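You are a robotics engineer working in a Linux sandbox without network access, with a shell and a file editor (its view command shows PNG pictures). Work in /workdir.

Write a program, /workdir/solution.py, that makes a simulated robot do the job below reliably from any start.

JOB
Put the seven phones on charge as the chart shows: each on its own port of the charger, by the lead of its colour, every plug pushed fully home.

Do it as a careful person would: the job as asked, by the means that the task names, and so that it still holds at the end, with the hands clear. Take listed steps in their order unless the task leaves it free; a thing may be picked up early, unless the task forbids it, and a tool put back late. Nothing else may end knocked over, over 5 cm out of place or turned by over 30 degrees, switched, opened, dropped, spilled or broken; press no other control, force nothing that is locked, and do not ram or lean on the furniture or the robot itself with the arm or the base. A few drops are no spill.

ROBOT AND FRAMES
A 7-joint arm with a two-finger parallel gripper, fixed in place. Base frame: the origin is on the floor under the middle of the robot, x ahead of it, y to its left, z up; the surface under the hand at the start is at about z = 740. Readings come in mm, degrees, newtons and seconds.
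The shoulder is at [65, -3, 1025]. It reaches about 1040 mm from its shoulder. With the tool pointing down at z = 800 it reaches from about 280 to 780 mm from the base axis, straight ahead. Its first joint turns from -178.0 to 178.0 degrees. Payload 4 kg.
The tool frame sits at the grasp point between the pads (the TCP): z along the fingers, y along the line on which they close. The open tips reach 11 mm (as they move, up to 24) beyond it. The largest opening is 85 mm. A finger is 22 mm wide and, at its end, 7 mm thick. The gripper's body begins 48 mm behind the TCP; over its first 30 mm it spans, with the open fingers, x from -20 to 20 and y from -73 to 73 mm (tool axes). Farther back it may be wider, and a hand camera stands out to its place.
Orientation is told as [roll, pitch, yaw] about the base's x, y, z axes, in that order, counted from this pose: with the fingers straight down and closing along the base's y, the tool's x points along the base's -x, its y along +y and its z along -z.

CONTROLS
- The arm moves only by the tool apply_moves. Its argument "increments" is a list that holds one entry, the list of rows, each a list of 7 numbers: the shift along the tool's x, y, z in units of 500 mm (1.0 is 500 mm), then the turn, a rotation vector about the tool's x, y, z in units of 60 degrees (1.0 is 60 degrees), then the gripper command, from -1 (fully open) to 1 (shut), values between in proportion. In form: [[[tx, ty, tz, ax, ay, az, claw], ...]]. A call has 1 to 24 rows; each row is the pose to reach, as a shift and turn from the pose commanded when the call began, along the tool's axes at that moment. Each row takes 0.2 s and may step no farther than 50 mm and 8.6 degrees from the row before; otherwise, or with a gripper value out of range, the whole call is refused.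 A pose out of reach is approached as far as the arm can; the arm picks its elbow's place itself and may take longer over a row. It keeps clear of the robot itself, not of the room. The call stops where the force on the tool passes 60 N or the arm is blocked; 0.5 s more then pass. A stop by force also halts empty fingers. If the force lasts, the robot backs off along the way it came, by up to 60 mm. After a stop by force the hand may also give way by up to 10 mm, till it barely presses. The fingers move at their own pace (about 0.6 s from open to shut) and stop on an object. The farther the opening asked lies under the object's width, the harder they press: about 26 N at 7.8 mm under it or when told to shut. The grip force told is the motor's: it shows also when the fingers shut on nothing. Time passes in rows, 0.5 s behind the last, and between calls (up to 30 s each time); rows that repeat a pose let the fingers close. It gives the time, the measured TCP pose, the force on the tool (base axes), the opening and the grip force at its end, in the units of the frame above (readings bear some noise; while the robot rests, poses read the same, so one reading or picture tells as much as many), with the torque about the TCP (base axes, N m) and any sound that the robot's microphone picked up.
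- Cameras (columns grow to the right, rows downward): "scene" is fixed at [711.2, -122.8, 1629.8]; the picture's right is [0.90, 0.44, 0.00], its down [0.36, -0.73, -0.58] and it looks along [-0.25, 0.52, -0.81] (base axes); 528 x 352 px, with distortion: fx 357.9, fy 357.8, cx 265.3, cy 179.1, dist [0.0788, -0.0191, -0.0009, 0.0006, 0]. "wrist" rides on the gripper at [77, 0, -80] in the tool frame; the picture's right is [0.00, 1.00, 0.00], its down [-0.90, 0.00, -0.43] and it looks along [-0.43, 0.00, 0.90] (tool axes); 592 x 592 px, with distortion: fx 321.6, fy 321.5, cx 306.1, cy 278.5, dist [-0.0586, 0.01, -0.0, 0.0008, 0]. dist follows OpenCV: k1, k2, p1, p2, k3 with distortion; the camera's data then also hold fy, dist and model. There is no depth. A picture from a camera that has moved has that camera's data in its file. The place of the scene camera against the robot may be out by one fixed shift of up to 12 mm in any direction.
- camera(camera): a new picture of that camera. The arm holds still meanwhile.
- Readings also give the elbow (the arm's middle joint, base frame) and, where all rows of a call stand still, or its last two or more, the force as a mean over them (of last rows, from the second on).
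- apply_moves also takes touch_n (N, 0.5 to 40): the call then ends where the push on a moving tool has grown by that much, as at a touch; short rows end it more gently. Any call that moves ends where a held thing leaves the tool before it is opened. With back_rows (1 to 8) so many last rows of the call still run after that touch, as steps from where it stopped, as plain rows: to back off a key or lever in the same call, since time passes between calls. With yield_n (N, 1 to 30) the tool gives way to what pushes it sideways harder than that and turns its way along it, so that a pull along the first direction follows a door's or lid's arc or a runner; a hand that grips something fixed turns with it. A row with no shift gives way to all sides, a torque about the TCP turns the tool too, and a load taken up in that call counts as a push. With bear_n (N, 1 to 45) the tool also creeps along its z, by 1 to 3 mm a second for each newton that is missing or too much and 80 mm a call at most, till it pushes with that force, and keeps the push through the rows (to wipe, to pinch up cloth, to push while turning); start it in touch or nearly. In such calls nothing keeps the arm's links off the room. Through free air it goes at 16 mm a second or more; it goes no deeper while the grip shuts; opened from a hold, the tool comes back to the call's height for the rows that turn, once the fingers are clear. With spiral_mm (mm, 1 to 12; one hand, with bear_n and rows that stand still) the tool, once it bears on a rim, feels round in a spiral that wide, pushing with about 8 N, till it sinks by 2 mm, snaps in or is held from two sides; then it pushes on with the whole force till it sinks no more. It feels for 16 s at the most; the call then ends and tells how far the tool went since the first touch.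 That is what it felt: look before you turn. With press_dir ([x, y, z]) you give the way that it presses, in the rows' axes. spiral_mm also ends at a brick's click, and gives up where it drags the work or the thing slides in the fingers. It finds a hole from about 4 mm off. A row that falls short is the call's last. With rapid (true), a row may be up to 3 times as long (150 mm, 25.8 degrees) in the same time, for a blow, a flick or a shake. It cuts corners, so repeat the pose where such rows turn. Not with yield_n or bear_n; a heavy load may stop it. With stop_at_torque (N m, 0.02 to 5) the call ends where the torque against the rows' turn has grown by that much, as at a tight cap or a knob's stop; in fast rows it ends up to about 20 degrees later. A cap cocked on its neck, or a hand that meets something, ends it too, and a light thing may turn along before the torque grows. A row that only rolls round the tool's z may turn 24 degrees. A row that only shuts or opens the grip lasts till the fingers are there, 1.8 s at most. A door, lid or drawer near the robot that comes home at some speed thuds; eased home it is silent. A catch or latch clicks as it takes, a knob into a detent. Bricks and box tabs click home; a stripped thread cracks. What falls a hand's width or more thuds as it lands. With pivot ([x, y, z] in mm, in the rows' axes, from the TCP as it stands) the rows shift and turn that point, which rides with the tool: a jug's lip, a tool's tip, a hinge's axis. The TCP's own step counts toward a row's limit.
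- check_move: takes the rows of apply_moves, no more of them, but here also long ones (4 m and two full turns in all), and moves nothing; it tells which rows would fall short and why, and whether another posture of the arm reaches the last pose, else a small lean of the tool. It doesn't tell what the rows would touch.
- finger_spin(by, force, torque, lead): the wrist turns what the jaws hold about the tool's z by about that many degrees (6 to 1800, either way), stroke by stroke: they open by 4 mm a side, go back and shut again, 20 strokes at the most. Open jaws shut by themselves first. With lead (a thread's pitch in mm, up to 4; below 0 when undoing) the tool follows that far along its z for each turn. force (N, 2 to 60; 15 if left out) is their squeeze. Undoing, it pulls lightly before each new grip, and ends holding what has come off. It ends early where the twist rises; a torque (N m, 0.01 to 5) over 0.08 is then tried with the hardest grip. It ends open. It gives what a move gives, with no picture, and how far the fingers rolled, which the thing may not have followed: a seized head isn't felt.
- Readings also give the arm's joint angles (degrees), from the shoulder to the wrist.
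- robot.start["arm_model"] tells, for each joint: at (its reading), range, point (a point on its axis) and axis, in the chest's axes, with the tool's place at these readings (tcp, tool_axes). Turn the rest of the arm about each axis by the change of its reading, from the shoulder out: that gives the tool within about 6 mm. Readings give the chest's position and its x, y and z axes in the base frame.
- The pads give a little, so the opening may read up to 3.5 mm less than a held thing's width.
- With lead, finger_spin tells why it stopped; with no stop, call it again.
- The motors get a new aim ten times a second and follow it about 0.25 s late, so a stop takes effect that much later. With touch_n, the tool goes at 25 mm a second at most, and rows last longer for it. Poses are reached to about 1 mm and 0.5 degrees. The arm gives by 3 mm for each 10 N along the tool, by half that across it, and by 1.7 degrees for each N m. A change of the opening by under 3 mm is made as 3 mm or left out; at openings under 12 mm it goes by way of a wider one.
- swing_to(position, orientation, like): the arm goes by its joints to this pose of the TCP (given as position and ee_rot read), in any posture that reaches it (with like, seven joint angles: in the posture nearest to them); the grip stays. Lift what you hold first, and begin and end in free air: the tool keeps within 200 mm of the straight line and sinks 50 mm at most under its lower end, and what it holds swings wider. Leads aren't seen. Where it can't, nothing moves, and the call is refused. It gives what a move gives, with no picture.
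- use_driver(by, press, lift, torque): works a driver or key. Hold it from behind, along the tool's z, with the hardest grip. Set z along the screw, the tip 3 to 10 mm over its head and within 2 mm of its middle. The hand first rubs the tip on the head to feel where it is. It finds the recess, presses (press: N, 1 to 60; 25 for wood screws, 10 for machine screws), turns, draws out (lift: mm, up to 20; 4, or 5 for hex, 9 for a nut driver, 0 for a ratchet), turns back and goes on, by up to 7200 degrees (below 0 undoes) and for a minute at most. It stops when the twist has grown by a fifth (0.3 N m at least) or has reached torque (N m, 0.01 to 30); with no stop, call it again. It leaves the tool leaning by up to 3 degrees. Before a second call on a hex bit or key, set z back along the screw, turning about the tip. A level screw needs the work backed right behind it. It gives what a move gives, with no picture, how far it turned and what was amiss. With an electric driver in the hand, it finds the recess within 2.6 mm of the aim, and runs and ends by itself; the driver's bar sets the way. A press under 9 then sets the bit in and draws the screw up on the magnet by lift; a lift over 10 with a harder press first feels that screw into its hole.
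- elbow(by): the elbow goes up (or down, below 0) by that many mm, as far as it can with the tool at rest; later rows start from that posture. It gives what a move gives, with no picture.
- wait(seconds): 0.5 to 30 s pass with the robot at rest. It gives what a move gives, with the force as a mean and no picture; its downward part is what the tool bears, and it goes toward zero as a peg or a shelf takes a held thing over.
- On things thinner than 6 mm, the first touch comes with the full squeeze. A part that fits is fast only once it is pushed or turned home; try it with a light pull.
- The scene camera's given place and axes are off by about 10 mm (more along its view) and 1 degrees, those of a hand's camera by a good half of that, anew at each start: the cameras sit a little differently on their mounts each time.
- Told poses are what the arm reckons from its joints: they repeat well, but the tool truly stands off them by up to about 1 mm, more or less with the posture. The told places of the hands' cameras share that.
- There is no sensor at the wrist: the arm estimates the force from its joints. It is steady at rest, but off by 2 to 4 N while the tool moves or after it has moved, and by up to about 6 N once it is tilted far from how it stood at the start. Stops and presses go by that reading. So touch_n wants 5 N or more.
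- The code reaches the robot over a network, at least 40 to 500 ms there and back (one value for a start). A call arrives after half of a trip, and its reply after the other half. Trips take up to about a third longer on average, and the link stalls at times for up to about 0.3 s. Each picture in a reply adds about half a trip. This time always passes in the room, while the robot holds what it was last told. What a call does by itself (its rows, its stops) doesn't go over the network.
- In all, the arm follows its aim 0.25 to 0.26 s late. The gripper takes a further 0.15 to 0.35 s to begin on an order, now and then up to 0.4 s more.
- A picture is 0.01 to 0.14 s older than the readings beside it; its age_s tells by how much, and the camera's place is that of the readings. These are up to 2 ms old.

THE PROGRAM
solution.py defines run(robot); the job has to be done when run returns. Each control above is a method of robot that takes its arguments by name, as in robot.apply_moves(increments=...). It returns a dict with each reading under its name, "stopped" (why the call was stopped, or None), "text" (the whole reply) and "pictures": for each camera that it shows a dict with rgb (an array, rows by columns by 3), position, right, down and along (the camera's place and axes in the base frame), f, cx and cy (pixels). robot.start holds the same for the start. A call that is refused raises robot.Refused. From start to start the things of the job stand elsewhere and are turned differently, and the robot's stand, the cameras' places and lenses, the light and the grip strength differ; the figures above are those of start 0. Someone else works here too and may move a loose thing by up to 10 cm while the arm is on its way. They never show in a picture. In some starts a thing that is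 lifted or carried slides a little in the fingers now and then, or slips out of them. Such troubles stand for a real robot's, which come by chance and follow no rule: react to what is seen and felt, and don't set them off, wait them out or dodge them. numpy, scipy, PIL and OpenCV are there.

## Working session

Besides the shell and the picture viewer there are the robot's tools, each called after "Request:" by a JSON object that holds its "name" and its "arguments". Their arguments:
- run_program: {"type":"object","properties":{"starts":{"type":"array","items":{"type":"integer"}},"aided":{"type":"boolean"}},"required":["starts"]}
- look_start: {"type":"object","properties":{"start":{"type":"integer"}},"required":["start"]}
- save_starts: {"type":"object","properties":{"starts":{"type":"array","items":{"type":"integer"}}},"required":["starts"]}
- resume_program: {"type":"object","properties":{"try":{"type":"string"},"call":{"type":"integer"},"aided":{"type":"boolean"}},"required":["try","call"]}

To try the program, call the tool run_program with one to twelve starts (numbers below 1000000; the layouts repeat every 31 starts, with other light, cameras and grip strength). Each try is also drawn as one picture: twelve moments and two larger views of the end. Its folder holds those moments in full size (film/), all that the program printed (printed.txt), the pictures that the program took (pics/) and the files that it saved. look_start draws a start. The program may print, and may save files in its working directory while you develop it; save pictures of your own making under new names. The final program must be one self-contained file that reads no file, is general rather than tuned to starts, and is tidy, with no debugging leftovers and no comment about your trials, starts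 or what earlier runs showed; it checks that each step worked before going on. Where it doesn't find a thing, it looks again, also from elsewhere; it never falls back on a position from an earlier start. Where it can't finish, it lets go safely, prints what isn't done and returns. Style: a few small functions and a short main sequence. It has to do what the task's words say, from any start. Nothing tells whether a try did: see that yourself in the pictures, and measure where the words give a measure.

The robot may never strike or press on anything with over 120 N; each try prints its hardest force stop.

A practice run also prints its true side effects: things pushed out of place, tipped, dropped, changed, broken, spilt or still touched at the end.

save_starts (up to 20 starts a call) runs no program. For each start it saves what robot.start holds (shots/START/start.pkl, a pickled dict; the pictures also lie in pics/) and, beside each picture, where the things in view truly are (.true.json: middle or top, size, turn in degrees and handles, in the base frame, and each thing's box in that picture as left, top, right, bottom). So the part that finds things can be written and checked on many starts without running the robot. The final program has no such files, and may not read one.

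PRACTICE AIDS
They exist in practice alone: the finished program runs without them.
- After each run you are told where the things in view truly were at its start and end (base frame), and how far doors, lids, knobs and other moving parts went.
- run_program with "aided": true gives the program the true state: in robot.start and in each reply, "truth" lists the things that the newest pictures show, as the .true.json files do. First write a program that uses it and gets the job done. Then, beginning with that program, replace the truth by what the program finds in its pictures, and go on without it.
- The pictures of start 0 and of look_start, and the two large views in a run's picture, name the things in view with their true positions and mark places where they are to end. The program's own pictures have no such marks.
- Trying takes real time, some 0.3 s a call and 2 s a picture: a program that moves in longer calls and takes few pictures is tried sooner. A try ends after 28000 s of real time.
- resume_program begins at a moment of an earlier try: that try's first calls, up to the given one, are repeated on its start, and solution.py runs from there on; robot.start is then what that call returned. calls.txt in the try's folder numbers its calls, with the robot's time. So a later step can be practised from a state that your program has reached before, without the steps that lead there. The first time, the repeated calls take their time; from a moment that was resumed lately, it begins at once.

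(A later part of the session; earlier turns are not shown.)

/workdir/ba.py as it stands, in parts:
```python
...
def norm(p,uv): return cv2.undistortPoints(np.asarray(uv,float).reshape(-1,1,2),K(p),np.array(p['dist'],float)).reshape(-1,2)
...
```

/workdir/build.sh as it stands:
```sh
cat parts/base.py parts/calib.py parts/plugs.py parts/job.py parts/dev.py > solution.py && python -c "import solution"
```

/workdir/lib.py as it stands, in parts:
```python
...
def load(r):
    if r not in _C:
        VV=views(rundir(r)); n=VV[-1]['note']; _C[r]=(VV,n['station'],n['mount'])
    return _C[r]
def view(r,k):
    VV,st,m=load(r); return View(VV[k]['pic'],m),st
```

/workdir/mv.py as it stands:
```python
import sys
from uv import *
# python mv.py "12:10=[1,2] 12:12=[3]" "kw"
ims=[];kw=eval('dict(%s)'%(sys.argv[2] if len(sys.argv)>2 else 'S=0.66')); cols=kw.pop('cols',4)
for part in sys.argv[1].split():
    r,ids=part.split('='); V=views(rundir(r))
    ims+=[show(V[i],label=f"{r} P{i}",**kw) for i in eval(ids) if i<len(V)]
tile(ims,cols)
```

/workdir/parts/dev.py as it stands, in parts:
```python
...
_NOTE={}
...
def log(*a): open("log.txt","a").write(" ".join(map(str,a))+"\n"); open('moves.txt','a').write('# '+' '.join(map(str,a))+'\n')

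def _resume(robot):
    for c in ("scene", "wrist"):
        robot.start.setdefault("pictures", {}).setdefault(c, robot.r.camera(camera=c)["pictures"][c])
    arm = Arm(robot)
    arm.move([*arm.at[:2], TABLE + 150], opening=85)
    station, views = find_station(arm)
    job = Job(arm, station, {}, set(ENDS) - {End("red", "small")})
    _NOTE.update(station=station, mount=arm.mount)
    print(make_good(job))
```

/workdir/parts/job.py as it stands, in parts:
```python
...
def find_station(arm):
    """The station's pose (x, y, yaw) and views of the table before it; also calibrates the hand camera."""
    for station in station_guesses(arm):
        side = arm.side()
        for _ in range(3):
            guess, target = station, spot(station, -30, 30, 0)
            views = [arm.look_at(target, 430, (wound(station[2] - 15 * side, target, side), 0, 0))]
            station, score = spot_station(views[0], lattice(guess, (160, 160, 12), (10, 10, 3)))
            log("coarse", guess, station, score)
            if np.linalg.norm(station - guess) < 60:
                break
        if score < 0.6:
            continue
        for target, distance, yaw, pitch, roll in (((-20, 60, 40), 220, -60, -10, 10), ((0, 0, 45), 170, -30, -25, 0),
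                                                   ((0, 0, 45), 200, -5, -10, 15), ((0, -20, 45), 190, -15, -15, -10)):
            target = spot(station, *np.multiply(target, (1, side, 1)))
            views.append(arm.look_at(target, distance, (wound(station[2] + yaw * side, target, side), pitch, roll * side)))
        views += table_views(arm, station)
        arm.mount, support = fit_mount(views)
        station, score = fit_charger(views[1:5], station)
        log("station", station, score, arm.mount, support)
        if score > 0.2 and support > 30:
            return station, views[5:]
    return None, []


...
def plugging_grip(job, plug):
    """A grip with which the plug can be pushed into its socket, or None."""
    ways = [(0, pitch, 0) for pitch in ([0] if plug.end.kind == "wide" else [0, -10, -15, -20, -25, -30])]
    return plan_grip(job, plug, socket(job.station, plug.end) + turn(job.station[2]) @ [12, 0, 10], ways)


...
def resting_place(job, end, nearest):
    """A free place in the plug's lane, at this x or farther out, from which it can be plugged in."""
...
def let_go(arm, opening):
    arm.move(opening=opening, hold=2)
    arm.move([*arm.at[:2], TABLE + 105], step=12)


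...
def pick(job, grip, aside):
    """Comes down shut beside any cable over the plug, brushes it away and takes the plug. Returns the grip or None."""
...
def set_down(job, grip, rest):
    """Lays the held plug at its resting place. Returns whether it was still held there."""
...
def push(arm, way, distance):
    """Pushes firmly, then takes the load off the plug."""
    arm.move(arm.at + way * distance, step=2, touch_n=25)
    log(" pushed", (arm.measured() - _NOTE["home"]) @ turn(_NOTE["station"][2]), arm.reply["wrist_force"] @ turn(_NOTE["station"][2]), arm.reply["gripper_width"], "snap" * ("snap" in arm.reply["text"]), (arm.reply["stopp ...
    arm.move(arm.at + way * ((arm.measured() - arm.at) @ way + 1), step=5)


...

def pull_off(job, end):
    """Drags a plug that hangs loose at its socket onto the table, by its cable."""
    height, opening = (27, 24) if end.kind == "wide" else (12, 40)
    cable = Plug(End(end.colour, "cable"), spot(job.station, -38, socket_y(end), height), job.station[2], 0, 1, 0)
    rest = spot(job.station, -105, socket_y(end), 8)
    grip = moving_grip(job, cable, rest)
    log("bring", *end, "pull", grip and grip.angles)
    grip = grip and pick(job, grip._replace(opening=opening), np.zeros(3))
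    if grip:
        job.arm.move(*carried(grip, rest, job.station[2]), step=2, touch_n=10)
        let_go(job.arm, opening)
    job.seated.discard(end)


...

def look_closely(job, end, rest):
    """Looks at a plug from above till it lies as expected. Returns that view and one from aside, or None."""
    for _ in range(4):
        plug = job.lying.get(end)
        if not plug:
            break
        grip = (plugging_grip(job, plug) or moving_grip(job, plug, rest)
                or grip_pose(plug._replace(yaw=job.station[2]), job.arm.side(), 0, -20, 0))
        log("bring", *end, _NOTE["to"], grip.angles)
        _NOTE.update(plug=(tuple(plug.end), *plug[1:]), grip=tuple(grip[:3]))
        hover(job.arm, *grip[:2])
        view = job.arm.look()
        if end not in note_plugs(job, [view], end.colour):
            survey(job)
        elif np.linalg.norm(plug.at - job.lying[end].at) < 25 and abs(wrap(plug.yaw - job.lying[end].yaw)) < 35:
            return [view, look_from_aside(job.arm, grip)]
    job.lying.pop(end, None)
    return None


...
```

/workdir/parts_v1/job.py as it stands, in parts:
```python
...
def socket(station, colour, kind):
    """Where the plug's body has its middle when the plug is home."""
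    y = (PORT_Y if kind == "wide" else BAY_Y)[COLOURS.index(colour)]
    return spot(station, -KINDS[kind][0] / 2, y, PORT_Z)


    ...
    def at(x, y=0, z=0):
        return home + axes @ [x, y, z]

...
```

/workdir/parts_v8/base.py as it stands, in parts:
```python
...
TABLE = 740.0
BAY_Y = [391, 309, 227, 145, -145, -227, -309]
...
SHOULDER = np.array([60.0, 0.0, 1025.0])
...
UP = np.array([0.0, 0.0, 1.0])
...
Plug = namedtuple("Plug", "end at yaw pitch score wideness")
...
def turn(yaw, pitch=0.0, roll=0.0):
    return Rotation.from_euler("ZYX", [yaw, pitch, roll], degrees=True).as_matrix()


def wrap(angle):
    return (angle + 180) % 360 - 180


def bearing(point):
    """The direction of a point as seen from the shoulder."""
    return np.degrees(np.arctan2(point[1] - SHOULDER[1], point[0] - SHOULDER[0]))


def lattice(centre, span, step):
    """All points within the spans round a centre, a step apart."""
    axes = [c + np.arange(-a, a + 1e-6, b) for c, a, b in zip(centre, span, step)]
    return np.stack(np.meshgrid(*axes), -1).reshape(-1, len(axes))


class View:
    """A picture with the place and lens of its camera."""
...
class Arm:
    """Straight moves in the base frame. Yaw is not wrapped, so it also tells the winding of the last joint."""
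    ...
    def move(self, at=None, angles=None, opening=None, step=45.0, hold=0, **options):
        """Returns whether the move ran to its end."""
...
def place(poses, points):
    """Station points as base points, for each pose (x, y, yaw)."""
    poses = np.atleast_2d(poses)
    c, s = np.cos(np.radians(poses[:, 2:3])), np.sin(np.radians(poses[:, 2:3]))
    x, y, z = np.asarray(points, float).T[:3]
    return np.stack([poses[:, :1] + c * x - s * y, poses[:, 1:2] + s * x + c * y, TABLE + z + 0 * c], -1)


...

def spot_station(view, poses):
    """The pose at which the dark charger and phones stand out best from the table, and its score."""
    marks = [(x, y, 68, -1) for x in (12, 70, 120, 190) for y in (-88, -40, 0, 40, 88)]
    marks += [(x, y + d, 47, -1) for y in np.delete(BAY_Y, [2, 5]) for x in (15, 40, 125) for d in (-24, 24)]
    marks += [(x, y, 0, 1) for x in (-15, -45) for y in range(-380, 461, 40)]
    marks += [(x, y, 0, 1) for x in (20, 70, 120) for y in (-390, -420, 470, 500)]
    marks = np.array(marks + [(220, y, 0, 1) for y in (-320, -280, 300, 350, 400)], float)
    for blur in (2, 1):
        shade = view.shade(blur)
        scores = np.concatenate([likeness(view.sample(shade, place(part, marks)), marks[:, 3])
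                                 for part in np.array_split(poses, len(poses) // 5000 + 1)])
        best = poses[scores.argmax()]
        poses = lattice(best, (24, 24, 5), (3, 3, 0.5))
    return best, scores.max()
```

```bash
cd /workdir && python - <<'EOF'
s=open('parts/calib.py').read()
old='def spot_station(view, poses):\n'
assert s.count(old)==1
s=s.replace(old,'''def workable(poses):
    """The station poses that face the arm and have all their bays in its reach."""
    bays = place(poses, [(0, y, 0) for y in (0, BAY_Y[0], BAY_Y[-1])])
    reach = np.linalg.norm((bays - SHOULDER)[..., :2], axis=2)
    return poses[(reach.min(1) > 400) & (reach.max(1) < 920) & (np.abs(wrap(poses[:, 2] - bearing(bays[:, 0].T))) < 35)]


'''+old)
old='''    for blur in (2, 1):
        shade = view.shade(blur)
'''
assert s.count(old)==1
s=s.replace(old,'''    for blur in (2, 1):
        shade, poses = view.shade(blur), workable(poses)
''')
open('parts/calib.py','w').write(s)
s=open('parts/job.py').read()
s=s.replace("        if score < 0.6:\n            continue","        if score < 0.66:\n            continue").replace("if score > 0.2 and support > 30:","if score > 0.15 and support > 30:")
open('parts/job.py','w').write(s)
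d=open('parts/dev.py').read()
d=d.replace('''    arm = Arm(robot)
    arm.move([*arm.at[:2], TABLE + 150], opening=85)
''','''    global fit_charger
    real = fit_charger
    fit_charger = lambda v, p: (real(v, p)[0], 1)
    arm = Arm(robot)
    arm.move([*arm.at[:2], TABLE + 150], opening=85)
''')
open('parts/dev.py','w').write(d)
EOF
sh build.sh; cat > tg.py <<'EOF'
from lib import *
import re,os
true={}
for f in sorted(glob.glob('runs/0[12]*_*/log.txt')):
    s=[l for l in open(f) if l.startswith('station')]
    n=int(f.split('start')[1].split('/')[0])
    if s and n!=321 and '023_start108' not in f: true[n%31]=np.array(re.search(r'\[(.*?)\]',s[-1]).group(1).split(),float)
anywhere = lattice((450, 200, 20), (450, 700, 90), (20, 20, 5))
print(len(anywhere),len(workable(anywhere)),len(true),len(workable(np.array(list(true.values())))))
out=[]
for n in sorted(map(int,os.listdir('shots'))):
    st=pickle.load(open(f'shots/{n}/start.pkl','rb'))
    g,sc=spot_station(View(st['pictures']['scene']),anywhere)
    if n%31 in true: out.append(f"{n}:{np.linalg.norm((g-true[n%31])[:2]):.0f}/{(g-true[n%31])[2]:.0f}")
print(' '.join(out))
EOF
python tg.py
```

```text
Traceback (most recent call last):
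  File "<stdin>", line 3, in <module>
AssertionError
Traceback (most recent call last):
  File "/workdir/tg.py", line 9, in <module>
    print(len(anywhere),len(workable(anywhere)),len(true),len(workable(np.array(list(true.values())))))
                            ^^^^^^^^
NameError: name 'workable' is not defined
```

Request:
{"name": "resume_program", "arguments": {"try": "025_start321", "call": 741, "aided": false}}

```text
start 321: the program crashed; ended at 1524 s after 82 calls; force stops 0; side effects: none; picture: runs/028_start321/film.png
truly, at the start (base frame, mm): white phone lead middle [62.0, 533.0, 742.0]; wide white plug middle [149.0, 596.0, 745.0], turned -41.0 degrees; small white plug middle [116.0, 626.0, 744.0], turned -42.0 degrees; red phone lead middle [135.0, 574.0, 742.0]; wide red plug middle [212.0, 649.0, 744.0], turned -34.0 degrees; small red plug middle [175.0, 674.0, 744.0], turned -34.0 degrees; yellow phone lead middle [176.0, 478.0, 742.0]; wide yellow plug middle [272.0, 526.0, 744.0], turned -51.0 degrees; round yellow plug middle [247.0, 563.0, 744.0], turned -51.0 degrees; blue phone lead middle [288.0, 482.0, 742.0]; wide blue plug middle [389.0, 509.0, 744.0], turned -69.0 degrees; small blue plug middle [373.0, 551.0, 744.0], turned -70.0 degrees; orange phone lead middle [313.0, 326.0, 743.0]; wide orange plug middle [385.0, 396.0, 744.0], turned -48.0 degrees; small orange plug middle [272.0, 420.0, 748.0], turned 29.0 degrees; green phone lead middle [422.0, 312.0, 742.0]
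truly, at the end (base frame, mm): white phone lead middle [241.0, 633.0, 765.0]; wide white plug middle [398.0, 569.0, 777.0], turned -45.0 degrees; small white plug middle [179.0, 789.0, 777.0], turned -45.0 degrees; red phone lead middle [271.0, 571.0, 755.0]; wide red plug middle [417.0, 550.0, 777.0], turned -45.0 degrees; small red plug middle [237.0, 725.0, 772.0], turned -29.0 degrees; yellow phone lead middle [298.0, 535.0, 758.0]; wide yellow plug middle [436.0, 531.0, 777.0], turned -45.0 degrees; round yellow plug middle [297.0, 675.0, 777.0], turned -45.0 degrees; blue phone lead middle [340.0, 486.0, 758.0]; wide blue plug middle [455.0, 512.0, 777.0], turned -45.0 degrees; small blue plug middle [353.0, 615.0, 777.0], turned -45.0 degrees; orange phone lead middle [440.0, 382.0, 758.0]; wide orange plug middle [474.0, 493.0, 777.0], turned -45.0 degrees; small orange plug middle [558.0, 410.0, 777.0], turned -45.0 degrees; green phone lead middle [486.0, 342.0, 758.0]
Traceback (most recent call last):
  File "solution.py", line 1118, in run
    try: (_run if robot.start['t']<1 else _resume)(_Spy(robot))
         ~~~~~~~~~~~~~~~~~~~~~~~~~~~~~~~~~~~~~~~~~^^^^^^^^^^^^^
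  File "solution.py", line 1130, in _resume
    print(make_good(job))
          ~~~~~~~~~^^^^^
  File "solution.py", line 1051, in make_good
    snapped, outs = set(job.seated), check_sockets(job)
                                     ~~~~~~~~~~~~~^^^^^
  File "solution.py", line 636, in check_sockets
    views = {y: look_down(arm, spot(station, 5, y, PORT_Z), 200) for y in (350, 186, -186, -300)}
                               ~~~~^^^^^^^^^^^^^^^^^^^^^^^
  File "solution.py", line 180, in spot
    return place(station, [(x, y, z)])[0, 0]
           ~~~~~~~~~~~~~~~~~~~~~~~~~~~^^^^^^
IndexError: index 0 is out of bounds for axis 1 with size 0
```

```bash
cd /workdir && python - <<'EOF'
s=open('parts/base.py').read()
old='def spot_station(view, poses):\n'
assert s.count(old)==1
s=s.replace(old,'''def workable(poses):
    """The station poses that face the arm and have all their bays in its reach."""
    bays = place(poses, [(0, y, 0) for y in (0, BAY_Y[0], BAY_Y[-1])])
    reach = np.linalg.norm((bays - SHOULDER)[..., :2], axis=2)
    return poses[(reach.min(1) > 400) & (reach.max(1) < 920) & (np.abs(wrap(poses[:, 2] - bearing(bays[:, 0].T))) < 35)]


'''+old)
old='''    for blur in (2, 1):
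        shade = view.shade(blur)
'''
assert s.count(old)==1
s=s.replace(old,'''    for blur in (2, 1):
        shade, poses = view.shade(blur), workable(poses)
''')
open('parts/base.py','w').write(s)
s=open('parts/job.py').read()
assert "        if score < 0.6:\n            continue" in s
s=s.replace("        if score < 0.6:\n            continue","        if score < 0.66:\n            continue").replace("if score > 0.2 and support > 30:","if score > 0.15 and support > 30:")
open('parts/job.py','w').write(s)
d=open('parts/dev.py').read()
d=d.replace('''    arm = Arm(robot)
    arm.move([*arm.at[:2], TABLE + 150], opening=85)
''','''    global fit_charger
    real = fit_charger
    fit_charger = lambda v, p: (real(v, p)[0], 1)
    arm = Arm(robot)
    arm.move([*arm.at[:2], TABLE + 150], opening=85)
''')
open('parts/dev.py','w').write(d)
EOF
sh build.sh; python tg.py; tail -16 solution.py
```

```text
120842 18572 31 31
0:60/2 1:38/0 2:13/-2 3:70/-4 4:31/0 5:13/-1 6:31/-1 7:42/-4 8:162/0 9:23/0 10:26/-3 11:4/0 12:45/0 13:24/2 14:30/-2 15:17/-3 16:27/0 17:74/-1 18:13/-1 19:10/2 20:14/-2 21:16/0 22:31/1 23:68/0 24:32/0 25:122/-1 26:98/6 27:19/0 28:37/2 29:10/5 30:27/1 31:34/-0 32:16/0 57:14/2 100:61/-4 101:40/1 102:34/-1 103:18/1 104:18/0 105:83/0 106:16/1 107:62/0 108:86/-2 109:22/-2 110:33/-1 111:14/0 112:23/-1 113:27/1 114:12/-4 115:34/-0 116:49/1 117:16/-1 118:44/-3 119:10/1
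    try: (_run if robot.start['t']<1 else _resume)(_Spy(robot))
    except _Stop: print('call limit')
def log(*a): open("log.txt","a").write(" ".join(map(str,a))+"\n"); open('moves.txt','a').write('# '+' '.join(map(str,a))+'\n')

def _resume(robot):
    for c in ("scene", "wrist"):
        robot.start.setdefault("pictures", {}).setdefault(c, robot.r.camera(camera=c)["pictures"][c])
    global fit_charger
    real = fit_charger
    fit_charger = lambda v, p: (real(v, p)[0], 1)
    arm = Arm(robot)
    arm.move([*arm.at[:2], TABLE + 150], opening=85)
    station, views = find_station(arm)
    job = Job(arm, station, {}, set(ENDS) - {End("red", "small")})
    _NOTE.update(station=station, mount=arm.mount)
    print(make_good(job))
```

Request:
{"name": "resume_program", "arguments": {"try": "025_start321", "call": 741, "aided": false}}

```text
start 321: the program ran to its end; ended at 2664 s after 692 calls; force stops 0; side effects: none; picture: runs/029_start321/film.png
truly, at the start (base frame, mm): white phone lead middle [62.0, 533.0, 742.0]; wide white plug middle [149.0, 596.0, 745.0], turned -41.0 degrees; small white plug middle [116.0, 626.0, 744.0], turned -42.0 degrees; red phone lead middle [135.0, 574.0, 742.0]; wide red plug middle [212.0, 649.0, 744.0], turned -34.0 degrees; small red plug middle [175.0, 674.0, 744.0], turned -34.0 degrees; yellow phone lead middle [176.0, 478.0, 742.0]; wide yellow plug middle [272.0, 526.0, 744.0], turned -51.0 degrees; round yellow plug middle [247.0, 563.0, 744.0], turned -51.0 degrees; blue phone lead middle [288.0, 482.0, 742.0]; wide blue plug middle [389.0, 509.0, 744.0], turned -69.0 degrees; small blue plug middle [373.0, 551.0, 744.0], turned -70.0 degrees; orange phone lead middle [313.0, 326.0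, 743.0]; wide orange plug middle [385.0, 396.0, 744.0], turned -48.0 degrees; small orange plug middle [272.0, 420.0, 748.0], turned 29.0 degrees; green phone lead middle [422.0, 312.0, 742.0]
truly, at the end (base frame, mm): white phone lead middle [239.0, 635.0, 764.0]; wide white plug middle [398.0, 569.0, 776.0], turned -46.0 degrees; small white plug middle [178.0, 789.0, 777.0], turned -45.0 degrees; red phone lead middle [269.0, 579.0, 759.0]; wide red plug middle [417.0, 550.0, 776.0], turned -45.0 degrees; small red plug middle [237.0, 730.0, 777.0], turned -45.0 degrees; yellow phone lead middle [299.0, 533.0, 758.0]; wide yellow plug middle [436.0, 531.0, 777.0], turned -45.0 degrees; round yellow plug middle [298.0, 675.0, 777.0], turned -44.0 degrees; blue phone lead middle [338.0, 487.0, 757.0]; wide blue plug middle [455.0, 512.0, 777.0], turned -45.0 degrees; small blue plug middle [353.0, 614.0, 776.0], turned -45.0 degrees; orange phone lead middle [441.0, 381.0, 758.0]; wide orange plug middle [474.0, 493.0, 777.0], turned -45.0 degrees; small orange plug middle [558.0, 409.0, 777.0], turned -45.0 degrees; green phone lead middle [485.0, 343.0, 757.0]
[End(colour='white', kind='small'), End(colour='white', kind='wide'), End(colour='red', kind='small'), End(colour='red', kind='wide'), End(colour='yellow', kind='round'), End(colour='yellow', kind='wide'), End(colour='blue', kind='small'), End(colour='blue', kind='wide'), End(colour='orange', kind='small'), End(colour='orange', kind='wide'), End(colour='green', kind='round'), End(colour='green', kind='wide'), End(colour='black', kind='small'), End(colour='black', kind='wide')]
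```

```bash
cd /workdir && cat runs/029_start321/log.txt | cut -c1-150 | head -60
```

```text
coarse [429.  482.   39.5] [456. 515.  42.] 0.8560681489986942
station [467.4  522.4   44.55] 1 [ 3.43 -0.36 -1.1  -0.22  0.5  -0.12] 328
 socket white small 1.09 7.0
 socket white wide 1.29 5.5
 socket red small 0.48 1.25
 socket red wide 1.13 4.25
 socket yellow round 1.02 5.5
 socket yellow wide 1.1 4.25
 socket blue small 1.24 5.25
 socket blue wide 1.04 4.25
 socket orange small 1.16 3.0
 socket orange wide 1.12 3.75
 socket green round 1.16 2.0
 socket green wide 1.11 3.5
 socket black small 0.94 2.0
 socket black wide 0.64 3.75
left [End(colour='white', kind='small'), End(colour='white', kind='wide'), End(colour='red', kind='small'), End(colour='red', kind='wide'), End(colour
bring white small press [ 44.55 -25.     0.  ]
 lower 0 [-0.3   0.86 -0.49]
 down [-0.3  -0.24  0.11] [0.4, -0.5, 2.1]
 shut [-0.6  -0.14 -0.09] 13.7 27.7
 pushed [-2.45  0.45 -0.7 ] [-1.12 -1.99  1.8 ] 13.7  stopped in row 10: the force on the tool changed by as much 
bring white wide press [44.55  0.    0.  ]
 lower 0 [-0.47 -1.4   1.66]
 down [-0.57 -0.8  -3.74] [0.2, 2.0, 0.3]
bring red small press [ 44.55 -10.     0.  ]
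 lower 0 [ 0.25 -0.99  4.63]
 lower -38 [ 0.33 -0.43 -0.57]
 down [-1.35 -1.59 -0.37] [-3.9, -6.6, 2.3]
 shut [-3.85  1.21  0.83] 0.0 18.1
bring red small pull [ 44.55 -10.     0.  ]
 lower 0 [ 1.01 -0.25 -1.27]
 down [ 0.21 -0.15 -0.17] [0.2, 1.1, 0.8]
 shut [ 0.21 -0.15  0.03] 0.0 22.9
bring red wide press [44.55  0.    0.  ]
 lower 0 [-0.12 -1.16  1.56]
 down [-0.42 -0.66  0.46] [-0.4, -1.5, 6.5]
 shut [ 1.28 -0.76  1.66] 0.0 18.0
bring yellow round press [ 44.55 -10.     0.  ]
 lower 0 [ 0.45 -0.79 -0.87]
 down [ 0.45 -0.79 -0.57] [-0.2, 0.7, 0.3]
 shut [-0.35 -0.49 -0.47] 11.2 27.8
 pushed [ 0.16  0.11 -0.6 ] [0.35 1.06 0.9 ] 11.2  stopped in row 10: the force on the tool changed by as much 
bring yellow wide press [44.55  0.    0.  ]
 lower 0 [ 0.02  0.56 -0.34]
 down [-0.08  0.56 -0.54] [1.5, 1.6, 0.7]
 shut [-0.68  0.76 -0.34] 16.5 27.7
 pushed [-2.23 -0.06 -0.4 ] [1.25 2.27 0.6 ] 16.5  stopped in row 9: the force on the tool changed by as much a
bring blue small press [44.55  0.    0.  ]
 lower 0 [ 1.16  0.43 -0.24]
 down [ 0.36 -0.37 -0.34] [1.1, 0.2, 1.2]
 shut [-0.14  0.03  0.36] 13.7 27.8
 pushed [-0.56  0.32 -0.5 ] [-1.5  1.9  2.1] 13.7  stopped in row 10: the force on the tool changed by as much 
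bring blue wide press [44.55  0.    0.  ]
 lower 0 [-0.15  0.47 -1.14]
 down [ 0.05  0.37 -0.64] [0.1, 1.3, 1.0]
 shut [-0.25  0.47 -0.74] 16.5 27.5
 pushed [-1.35  0.09 -0.6 ] [2.81 2.43 1.1 ] 16.5  stopped in row 9: the force on the tool changed by as much a
bring orange small press [44.55  0.    0.  ]
 lower 0 [-0.96 -0.96  0.46]
```

```bash
cd /workdir && grep -n -A14 "bring red small True" runs/029_start321/log.txt | cut -c1-170 | head -40; python - <<'EOF'
d=open('/workdir/parts/dev.py').read()
d=d.replace("(real(v, p)[0], 1)","(np.array([462.9, 519.6, 44.9]), 1)")
open('/workdir/parts/dev.py','w').write(d)
EOF
sh build.sh
```

```text
91:bring red small True [ 66. -10.   0.]
92- seen red [('small', array([-25.35, 288.  ]), 52, 1.23, -0.42)]
93- tilt [0.   0.25 1.   1.5 ] -2 1.09
94- way [-10.   8.   0.] 0.312 0.062
95- lower 0 [-1.66 -0.22  0.87]
96- down [-1.26 -0.32 -0.23] [-2.6, -3.4, 3.6]
97- shut [ 2.04 -0.02 -1.33] 13.7 28.6
98- set down True [0.12 0.69 0.2 ]
99:bring red small True [ 44.55 -10.     0.  ]
100- seen red [('small', array([-54.18, 305.18]), 25, 1.24, -0.44)]
101- tilt [ 0.    0.25 -1.    1.  ] 2 1.13
102- way [0. 0. 0.] 0.001 0.001
103- lower 0 [ 0.88 -0.11 -1.88]
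104- down [-0.72  0.39 -0.18] [1.2, 0.4, 1.1]
105- shut [-0.52  0.39 -0.08] 13.7 27.6
106- lined [-11.52   0.95   0.98]
107- felt False [-3.16  0.46 -0.12] [-1.14  0.56  2.2 ]
108- lined [-9.53 -0.73  2.18]
109- felt True [ 2.43  0.15 -0.42] [-9.52 -2.83 10.2 ]
110- pushed [-1.97  0.67 -2.62] [-27.59  -7.08  15.  ] 13.7  
111- socket white small 0.05 -3.75
112- socket white wide 0.49 6.5
113- socket red small 1.2 7.25
```

Request:
{"name": "resume_program", "arguments": {"try": "025_start321", "call": 741, "aided": false}}

```text
start 321: the program ran to its end; ended at 1957 s after 308 calls; force stops 0; side effects: none; picture: runs/030_start321/film.png
truly, at the start (base frame, mm): white phone lead middle [62.0, 533.0, 742.0]; wide white plug middle [149.0, 596.0, 745.0], turned -41.0 degrees; small white plug middle [116.0, 626.0, 744.0], turned -42.0 degrees; red phone lead middle [135.0, 574.0, 742.0]; wide red plug middle [212.0, 649.0, 744.0], turned -34.0 degrees; small red plug middle [175.0, 674.0, 744.0], turned -34.0 degrees; yellow phone lead middle [176.0, 478.0, 742.0]; wide yellow plug middle [272.0, 526.0, 744.0], turned -51.0 degrees; round yellow plug middle [247.0, 563.0, 744.0], turned -51.0 degrees; blue phone lead middle [288.0, 482.0, 742.0]; wide blue plug middle [389.0, 509.0, 744.0], turned -69.0 degrees; small blue plug middle [373.0, 551.0, 744.0], turned -70.0 degrees; orange phone lead middle [313.0, 326.0, 743.0]; wide orange plug middle [385.0, 396.0, 744.0], turned -48.0 degrees; small orange plug middle [272.0, 420.0, 748.0], turned 29.0 degrees; green phone lead middle [422.0, 312.0, 742.0]
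truly, at the end (base frame, mm): white phone lead middle [224.0, 606.0, 753.0]; wide white plug middle [395.0, 570.0, 777.0], turned -55.0 degrees; small white plug middle [122.0, 748.0, 745.0], turned 11.0 degrees; red phone lead middle [280.0, 565.0, 754.0]; wide red plug middle [417.0, 550.0, 777.0], turned -45.0 degrees; small red plug middle [243.0, 721.0, 772.0], turned -6.0 degrees; yellow phone lead middle [298.0, 534.0, 758.0]; wide yellow plug middle [436.0, 531.0, 777.0], turned -45.0 degrees; round yellow plug middle [298.0, 675.0, 777.0], turned -45.0 degrees; blue phone lead middle [339.0, 486.0, 757.0]; wide blue plug middle [455.0, 512.0, 777.0], turned -45.0 degrees; small blue plug middle [353.0, 615.0, 777.0], turned -45.0 degrees; orange phone lead middle [440.0, 382.0, 758.0]; wide orange plug middle [474.0, 493.0, 777.0], turned -45.0 degrees; small orange plug middle [558.0, 410.0, 777.0], turned -45.0 degrees; green phone lead middle [486.0, 342.0, 758.0]
[End(colour='white', kind='small'), End(colour='red', kind='small')]
```

```bash
cd /workdir && cat runs/030_start321/log.txt | grep -v "^ socket \(yellow\|blue\|orange\|green\|black\)" | cut -c1-170 | sed 's/End(colour=//g' | head -120; grep PIC runs/030_start321/moves.txt | awk '{printf "%s:%s ", $3, $4} END {print ""}' | sed 's/_resume\///g; s/make_good\///g; s/\/look_down\/look_at//g; s/survey\/table_views/S/g; s/check_sockets/C/g'
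```

```text
coarse [429.  482.   39.5] [459. 515.  42.] 0.8494745924285507
station [462.9 519.6  44.9] 1 [ 3.4  -0.32 -1.2  -0.18  0.5  -0.1 ] 333
 socket white small 1.05 -0.5
 socket white wide 1.29 -0.25
 socket red small 0.33 -3.5
 socket red wide 1.14 -1.0
left ['red', kind='small')]
bring red small press [ 44.9 -10.    0. ]
 lower 0 [ 0.    0.65 -0.73]
 down [ 0.    0.75 -0.43] [0.0, 1.6, 0.5]
 shut [ 0.    0.75 -0.43] 0.0 22.2
bring red small pull [ 44.9 -10.    0. ]
 lower 0 [-0.1   0.99 -0.93]
 down [-0.7  -0.01  0.47] [0.1, 2.2, 1.5]
 shut [-0.5  -0.01  0.57] 0.0 22.4
 seen red []
 seen red []
 seen red []
 seen red []
 seen red []
 seen red []
 socket white small 0.04 2.5
 socket white wide 1.27 -0.0
 socket red small 0.05 -0.25
 socket red wide 1.13 -1.0
left ['white', kind='small'), 'red', kind='small')]
bring white small press [ 44.9 -20.    0. ]
 lower 0 [0.65 0.02 0.28]
 down [0.65 0.02 0.48] [2.1, -0.1, 0.8]
 shut [0.65 0.02 0.38] 0.0 22.4
bring red small press [ 44.9 -10.    0. ]
 lower 0 [ 0.61  0.25 -0.2 ]
 down [0.71 0.25 0.2 ] [0.5, 0.9, 0.5]
 shut [0.71 0.25 0.1 ] 0.0 22.4
bring red small pull [ 44.9 -10.    0. ]
 lower 0 [ 0.41 -0.01 -0.5 ]
 down [0.41 0.19 0.1 ] [1.0, 0.9, 1.8]
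 shut [ 0.41  0.19 -0.  ] 0.0 22.7
 seen red []
 seen white [('small', array([-68.12, 388.  ]), 58, 1.17, -0.19)]
 seen red []
 seen red []
bring white small True [103. -25.   0.]
 seen white [('small', array([-68.06, 387.88]), 55, 1.19, -0.41)]
 tilt [0. 0. 2. 0.] 0 1.02
 way [0. 0. 0.] 0.016 0.016
 lower 0 [ 0.77 -0.39 -0.34]
 down [ 0.67 -0.29 -0.04] [0.5, 1.0, 1.4]
 shut [-0.23 -0.19 -0.04] 13.7 27.9
 lined [-9.35 -0.52  0.47]
 felt True [ 3.95  0.26 -0.23] [-1.41 -0.85  0.3 ]
 pushed [-0.8   0.98 -1.23] [ 0.43 -1.55  1.1 ] 13.7  stopped in row 9: the force on the tool changed by as much a
 lined [-9.91 -0.81  0.67]
 felt True [ 3.46 -0.37 -1.93] [0.64 0.5  0.5 ]
 pushed [ 5.36  0.92 -0.63] [-16.47  -5.61   5.2 ] 13.7 snap 
 seen red []
 seen red []
 seen red []
 socket white small 1.01 -0.25
 socket white wide 1.27 -0.25
 socket red small 0.04 -0.25
 socket red wide 1.13 -1.0
left ['red', kind='small')]
bring red small press [ 44.9 -10.    0. ]
 lower 0 [-0.94  0.4  -0.65]
 down [-0.64  0.6  -0.05] [1.0, 0.5, 0.4]
 shut [-0.64  0.6  -0.15] 0.0 22.7
bring red small pull [ 44.9 -10.    0. ]
 lower 0 [-0.54  0.75 -0.85]
 down [ 0.46 -0.55  0.55] [2.6, 0.2, 0.8]
 shut [ 0.26 -0.25 -0.35] 0.0 23.0
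 seen red []
 seen red []
 seen red []
 seen red []
 seen red []
 seen red []
 socket white small 0.05 14.0
 socket white wide 0.69 1.0
 socket red small 0.04 -1.0
 socket red wide 1.14 -1.0
left ['white', kind='small'), 'red', kind='small')]
0:find_station/look_at 1:find_station/look_at 2:find_station/look_at 3:find_station/look_at 4:find_station/look_at 5:table_views 6:table_views 7:table_views 8:table_views 9:C 10:C 11:C 12:C 13:C 14:table_views 15:table_views 16:table_views 17:table_views 18:table_views 19:table_views 20:table_views 21:table_views 22:table_views 23:table_views 24:table_views 25:table_views 26:table_views 27:table_views 28:table_views 29:table_views 30:table_views 31:table_views 32:table_views 33:table_views 34:table_views 35:table_views 36:table_views 37:table_views 38:C 39:C 40:C 41:C 42:C 43:table_views 44:table_views 45:table_views 46:table_views 47:table_views 48:table_views 49:table_views 50:table_views 51:table_views 52:table_views 53:table_views 54:table_views 55:plug_in/bring/look_closely 56:bring/look_closely/look_from_aside 57:plug_in/bring/insert 58:table_views 59:table_views 60:table_views 61:table_views 62:table_views 63:table_views 64:table_views 65:table_views 66:table_views 67:table_views 68:table_views 69:table_views 70:C 71:C 72:C 73:C 74:C 75:table_views 76:table_views 77:table_views 78:table_views 79:table_views 80:table_views 81:table_views 82:table_views 83:table_views 84:table_views 85:table_views 86:table_views 87:table_views 88:table_views 89:table_views 90:table_views 91:table_views 92:table_views 93:table_views 94:table_views 95:table_views 96:table_views 97:table_views 98:table_views 99:C 100:C 101:C 102:C 103:C 
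```

```bash
cd /workdir && python mv.py "30:321=[9,14,38,43,70,75,99]" "S=0.75,cols=4"; grep -n -A14 "bring red small pull" runs/030_start321/moves.txt | head -16 | cut -c1-230; grep -n "stopped\|thud\|click\|sound" runs/030_start321/moves.txt | cut -c1-60 | head -20
```

```text
60:# bring red small pull [ 44.9 -10.    0. ]
61-39 t1459.4 n2 [211.9, 705.4, 844.7] [-0.1, -10.6, 44.8] F[0.3, 0.7, 2.1] T[-0.34, 0.16, -0.16] w0.0 g22.8 J[66.5, 69.6, -53.9, 41.2, 58.3, 78.1, 124.6] [] {}
62-40 t1460.7 n2 [211.8, 705.3, 818.6] [-0.1, -10.5, 44.8] F[0.8, 1.4, 0.0] T[-0.41, -0.02, 0.01] w0.0 g23.1 J[66.1, 71.1, -53.0, 43.1, 58.8, 75.4, 123.4] [] {}
63-41 t1463.0 n6 [211.5, 704.7, 783.3] [-0.1, -10.5, 44.8] F[1.2, 0.9, 1.1] T[-0.34, 0.14, -0.1] w0.0 g22.6 J[65.5, 73.8, -53.7, 44.8, 61.4, 72.7, 121.5] [] {'touch_n': 10}
64-42 t1464.5 n1 [211.3, 704.8, 783.7] [-0.1, -10.5, 44.8] F[1.1, 1.0, 1.1] T[-0.37, 0.12, -0.1] w40.0 g0.1 J[65.5, 73.8, -53.7, 44.9, 61.4, 72.7, 121.5] ['mean force: [1.14, 0.99, 1.08]'] {}
65-43 t1466.1 n3 [211.3, 705.5, 774.1] [-0.1, -10.5, 44.8] F[0.6, 1.6, 1.6] T[-0.55, 0.0, -0.2] w40.0 g0.1 J[65.6, 74.5, -53.3, 45.0, 61.6, 71.8, 121.3] [] {'touch_n': 8}
66-#  lower 0 [-0.1   0.99 -0.93]
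67-44 t1467.2 n1 [211.3, 705.4, 774.3] [-0.1, -10.5, 44.8] F[0.6, 1.5, 1.5] T[-0.55, 0.0, -0.19] w40.0 g0.1 J[65.6, 74.5, -53.3, 45.0, 61.5, 71.8, 121.3] ['mean force: [0.58, 1.55, 1.51]'] {'touch_n': 8}
68-45 t1468.3 n1 [211.8, 704.2, 774.1] [-0.1, -10.5, 44.8] F[0.1, 2.3, 1.2] T[-0.75, -0.02, -0.17] w40.0 g0.2 J[65.4, 74.4, -53.3, 45.5, 61.6, 71.6, 121.1] [] {}
69-46 t1469.4 n1 [210.7, 704.5, 775.5] [-0.1, -10.5, 44.8] F[0.1, 2.2, 1.5] T[-0.63, 0.07, -0.16] w40.0 g0.0 J[65.5, 74.3, -53.3, 45.3, 61.5, 71.8, 121.1] [] {}
70-#  down [-0.7  -0.01  0.47] [0.1, 2.2, 1.5]
71-47 t1471.7 n4 [210.9, 704.5, 775.6] [-0.1, -10.5, 44.8] F[0.1, 2.2, 1.4] T[-0.62, 0.07, -0.17] w0.0 g22.4 J[65.5, 74.3, -53.3, 45.3, 61.5, 71.8, 121.1] ['mean force: [0.11, 2.18, 1.47]'] {}
72-#  shut [-0.5  -0.01  0.57] 0.0 22.4
73-48 t1477.0 n22 [180.8, 674.7, 772.4] [-0.1, -10.5, 44.8] F[0.7, 1.2, 0.3] T[-0.34, 0.02, -0.17] w0.0 g22.5 J[64.0, 70.6, -52.4, 57.6, 62.0, 67.7, 112.6] [] {'touch_n': 10}
74-49 t1480.3 n12 [165.9, 659.4, 771.8] [0.0, -10.8, 44.6] F[3.4, 5.5, 1.1] T[-0.37, 0.23, -0.18] w0.0 g22.6 J[63.6, 68.8, -51.8, 63.3, 62.4, 65.7, 108.2] [] {'touch_n': 10}
--
254:183 t1732.8 n9 [168.9, 779.9, 799.2] [-0.7, -18.3, 45.5]
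255:#  pushed [-0.8   0.98 -1.23] [ 0.43 -1.55  1.1 ] 13.7  
```

View /workdir/v/a.png

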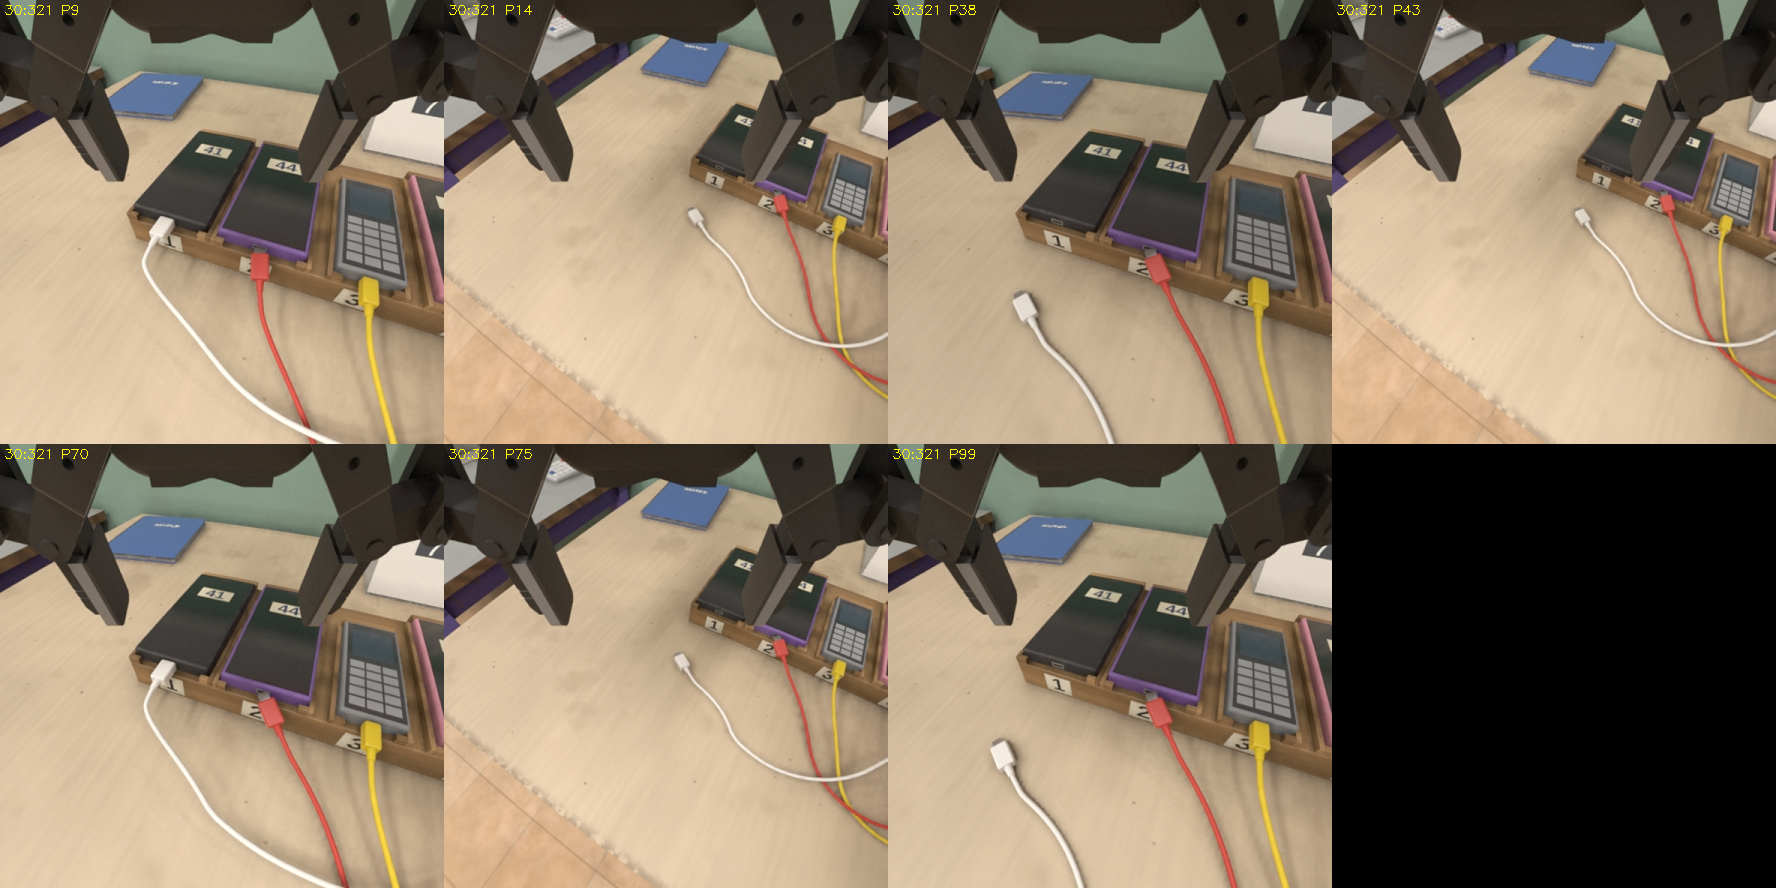

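```bash
cd /workdir && python - <<'EOF'
s=open('parts/job.py').read()
a=s.index('def pull_off('); b=s.index('def look_closely(')
s=s[:a]+'''def pick_at_socket(job, end, shift, wider):
    """Picks a plug so far off its place at home, with the fingers opened so much wider than on the table."""
    plug = Plug(end, socket(job.station, end) + turn(job.station[2]) @ shift, job.station[2], 0, 1, 0)
    grip = plugging_grip(job, plug)
    log("bring", *end, "press", shift, grip and grip.angles)
    return grip and pick(job, grip._replace(opening=grip.opening + wider), np.zeros(3))


def press_home(job, end, out, snapped):
    """Takes a plug that hangs at its socket and pushes it in; one that droops or never snaps in is laid down again."""
    arm, way = job.arm, turn(job.station[2])[:, 0]
    grip = pick_at_socket(job, end, (-out, 0, 0), -3)
    if grip:
        _NOTE.update(home=grip.at + out * way)
        snaps = arm.snaps
        push(arm, way, out + 14)
        if snapped or arm.snaps > snaps:
            job.seated.add(end)
            let_go(arm, grip.opening)
            return
    job.seated.discard(end)
    grip = grip or pick_at_socket(job, end, (-8, 0, -16), 35)
    if grip:
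        arm.move(grip.at - 25 * way, step=3)
        arm.move(arm.at + 21 * UP, step=10)
        set_down(job, grip, resting_place(job, end, -55))


'''+s[b:]
open('parts/job.py','w').write(s)
EOF
sh build.sh; grep -h "pushed\|felt" runs/01[5-9]*/log.txt runs/02[0-4]*/log.txt | grep pushed | awk '{for(i=1;i<=NF;i++) if($i ~ /\]$/) k=i; print ($(k+1)<8?"lost":"held")}' | sort | uniq -c
```

```text
   1312 held
      4 lost
```

Request:
{"name": "resume_program", "arguments": {"try": "025_start321", "call": 741, "aided": false}}

```text
start 321: the program ran to its end; ended at 1573 s after 103 calls; force stops 0; side effects: none; picture: runs/031_start321/film.png
truly, at the start (base frame, mm): white phone lead middle [62.0, 533.0, 742.0]; wide white plug middle [149.0, 596.0, 745.0], turned -41.0 degrees; small white plug middle [116.0, 626.0, 744.0], turned -42.0 degrees; red phone lead middle [135.0, 574.0, 742.0]; wide red plug middle [212.0, 649.0, 744.0], turned -34.0 degrees; small red plug middle [175.0, 674.0, 744.0], turned -34.0 degrees; yellow phone lead middle [176.0, 478.0, 742.0]; wide yellow plug middle [272.0, 526.0, 744.0], turned -51.0 degrees; round yellow plug middle [247.0, 563.0, 744.0], turned -51.0 degrees; blue phone lead middle [288.0, 482.0, 742.0]; wide blue plug middle [389.0, 509.0, 744.0], turned -69.0 degrees; small blue plug middle [373.0, 551.0, 744.0], turned -70.0 degrees; orange phone lead middle [313.0, 326.0, 743.0]; wide orange plug middle [385.0, 396.0, 744.0], turned -48.0 degrees; small orange plug middle [272.0, 420.0, 748.0], turned 29.0 degrees; green phone lead middle [422.0, 312.0, 742.0]
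truly, at the end (base frame, mm): white phone lead middle [241.0, 633.0, 767.0]; wide white plug middle [398.0, 569.0, 777.0], turned -45.0 degrees; small white plug middle [179.0, 789.0, 777.0], turned -45.0 degrees; red phone lead middle [268.0, 579.0, 761.0]; wide red plug middle [417.0, 550.0, 777.0], turned -45.0 degrees; small red plug middle [237.0, 731.0, 777.0], turned -45.0 degrees; yellow phone lead middle [298.0, 534.0, 758.0]; wide yellow plug middle [436.0, 531.0, 777.0], turned -45.0 degrees; round yellow plug middle [298.0, 675.0, 777.0], turned -45.0 degrees; blue phone lead middle [340.0, 486.0, 758.0]; wide blue plug middle [455.0, 512.0, 777.0], turned -45.0 degrees; small blue plug middle [353.0, 615.0, 777.0], turned -45.0 degrees; orange phone lead middle [440.0, 382.0, 758.0]; wide orange plug middle [474.0, 493.0, 777.0], turned -45.0 degrees; small orange plug middle [558.0, 410.0, 777.0], turned -45.0 degrees; green phone lead middle [486.0, 342.0, 758.0]
[]
```

```bash
cd /workdir && cat runs/031_start321/log.txt | grep -v "^ socket \(yellow\|blue\|orange\|green\|black\)" | cut -c1-170 | sed 's/End(colour=//g'; tail -2 runs/030_start321/calls.txt
```

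```text
coarse [429.  482.   39.5] [459. 515.  42.] 0.8507268118182196
station [462.9 519.6  44.9] 1 [ 3.39 -0.3  -1.26 -0.21  0.51 -0.1 ] 367
 socket white small 1.07 -0.75
 socket white wide 1.29 -0.25
 socket red small 0.31 -3.75
 socket red wide 1.14 -1.0
left ['red', kind='small')]
bring red small press (-4, 0, 0) [ 44.9 -10.    0. ]
 lower 0 [-0.5   1.37 -0.36]
 down [ 0.5  -0.03  0.04] [0.4, 0.9, 0.8]
 shut [0.4  0.07 0.24] 0.0 22.3
bring red small press (-8, 0, -16) [ 44.9 -10.    0. ]
 lower 0 [-0.26  0.59 -0.26]
 down [-0.26  0.59 -0.26] [0.8, 1.4, 1.3]
 shut [-0.26  0.19 -0.46] 13.7 27.8
 set down True [0.01 0.92 0.2 ]
 seen red [('small', array([-50.65, 307.35]), 45, 1.21, -0.33)]
 seen red [('small', array([-50.35, 307.35]), 45, 1.2, -0.3)]
bring red small True [ 90. -10.   0.]
 seen red [('small', array([-50.88, 307.47]), 44, 1.24, -0.45)]
 tilt [0.  0.  0.  0.5] -1 1.16
 way [0. 0. 0.] 0.005 0.005
 lower 0 [ 0.72  0.77 -0.28]
 down [ 0.62  0.77 -0.18] [0.1, 1.2, 2.5]
 shut [ 0.52  0.87 -1.28] 13.7 27.7
 lined [-9.75  0.5   0.33]
 felt True [ 3.55 -0.13 -0.37] [-1.98  0.14  0.8 ]
 pushed [2.34 1.3  0.23] [-23.32  -7.11   6.8 ] 13.7 snap 
 socket white small 1.07 -0.25
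 socket white wide 1.28 -0.25
 socket red small 1.19 -0.5
 socket red wide 1.14 -1.25
left []
1048 1956.3 s apply_moves
1049 1956.7 s camera
```

Request:
{"name": "resume_program", "arguments": {"try": "030_start321", "call": 1049, "aided": false}}

```text
start 321: the program ran to its end; ended at 2371 s after 240 calls; force stops 0; side effects: none; picture: runs/032_start321/film.png
truly, at the start (base frame, mm): white phone lead middle [62.0, 533.0, 742.0]; wide white plug middle [149.0, 596.0, 745.0], turned -41.0 degrees; small white plug middle [116.0, 626.0, 744.0], turned -42.0 degrees; red phone lead middle [135.0, 574.0, 742.0]; wide red plug middle [212.0, 649.0, 744.0], turned -34.0 degrees; small red plug middle [175.0, 674.0, 744.0], turned -34.0 degrees; yellow phone lead middle [176.0, 478.0, 742.0]; wide yellow plug middle [272.0, 526.0, 744.0], turned -51.0 degrees; round yellow plug middle [247.0, 563.0, 744.0], turned -51.0 degrees; blue phone lead middle [288.0, 482.0, 742.0]; wide blue plug middle [389.0, 509.0, 744.0], turned -69.0 degrees; small blue plug middle [373.0, 551.0, 744.0], turned -70.0 degrees; orange phone lead middle [313.0, 326.0, 743.0]; wide orange plug middle [385.0, 396.0, 744.0], turned -48.0 degrees; small orange plug middle [272.0, 420.0, 748.0], turned 29.0 degrees; green phone lead middle [422.0, 312.0, 742.0]
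truly, at the end (base frame, mm): white phone lead middle [238.0, 632.0, 765.0]; wide white plug middle [398.0, 570.0, 777.0], turned -45.0 degrees; small white plug middle [179.0, 787.0, 777.0], turned -42.0 degrees; red phone lead middle [267.0, 581.0, 760.0]; wide red plug middle [417.0, 550.0, 777.0], turned -45.0 degrees; small red plug middle [237.0, 731.0, 777.0], turned -45.0 degrees; yellow phone lead middle [299.0, 534.0, 758.0]; wide yellow plug middle [436.0, 531.0, 777.0], turned -45.0 degrees; round yellow plug middle [298.0, 675.0, 777.0], turned -44.0 degrees; blue phone lead middle [334.0, 492.0, 756.0]; wide blue plug middle [455.0, 512.0, 777.0], turned -45.0 degrees; small blue plug middle [352.0, 615.0, 777.0], turned -45.0 degrees; orange phone lead middle [440.0, 382.0, 758.0]; wide orange plug middle [474.0, 493.0, 777.0], turned -45.0 degrees; small orange plug middle [558.0, 410.0, 777.0], turned -45.0 degrees; green phone lead middle [486.0, 342.0, 758.0]
[]
```

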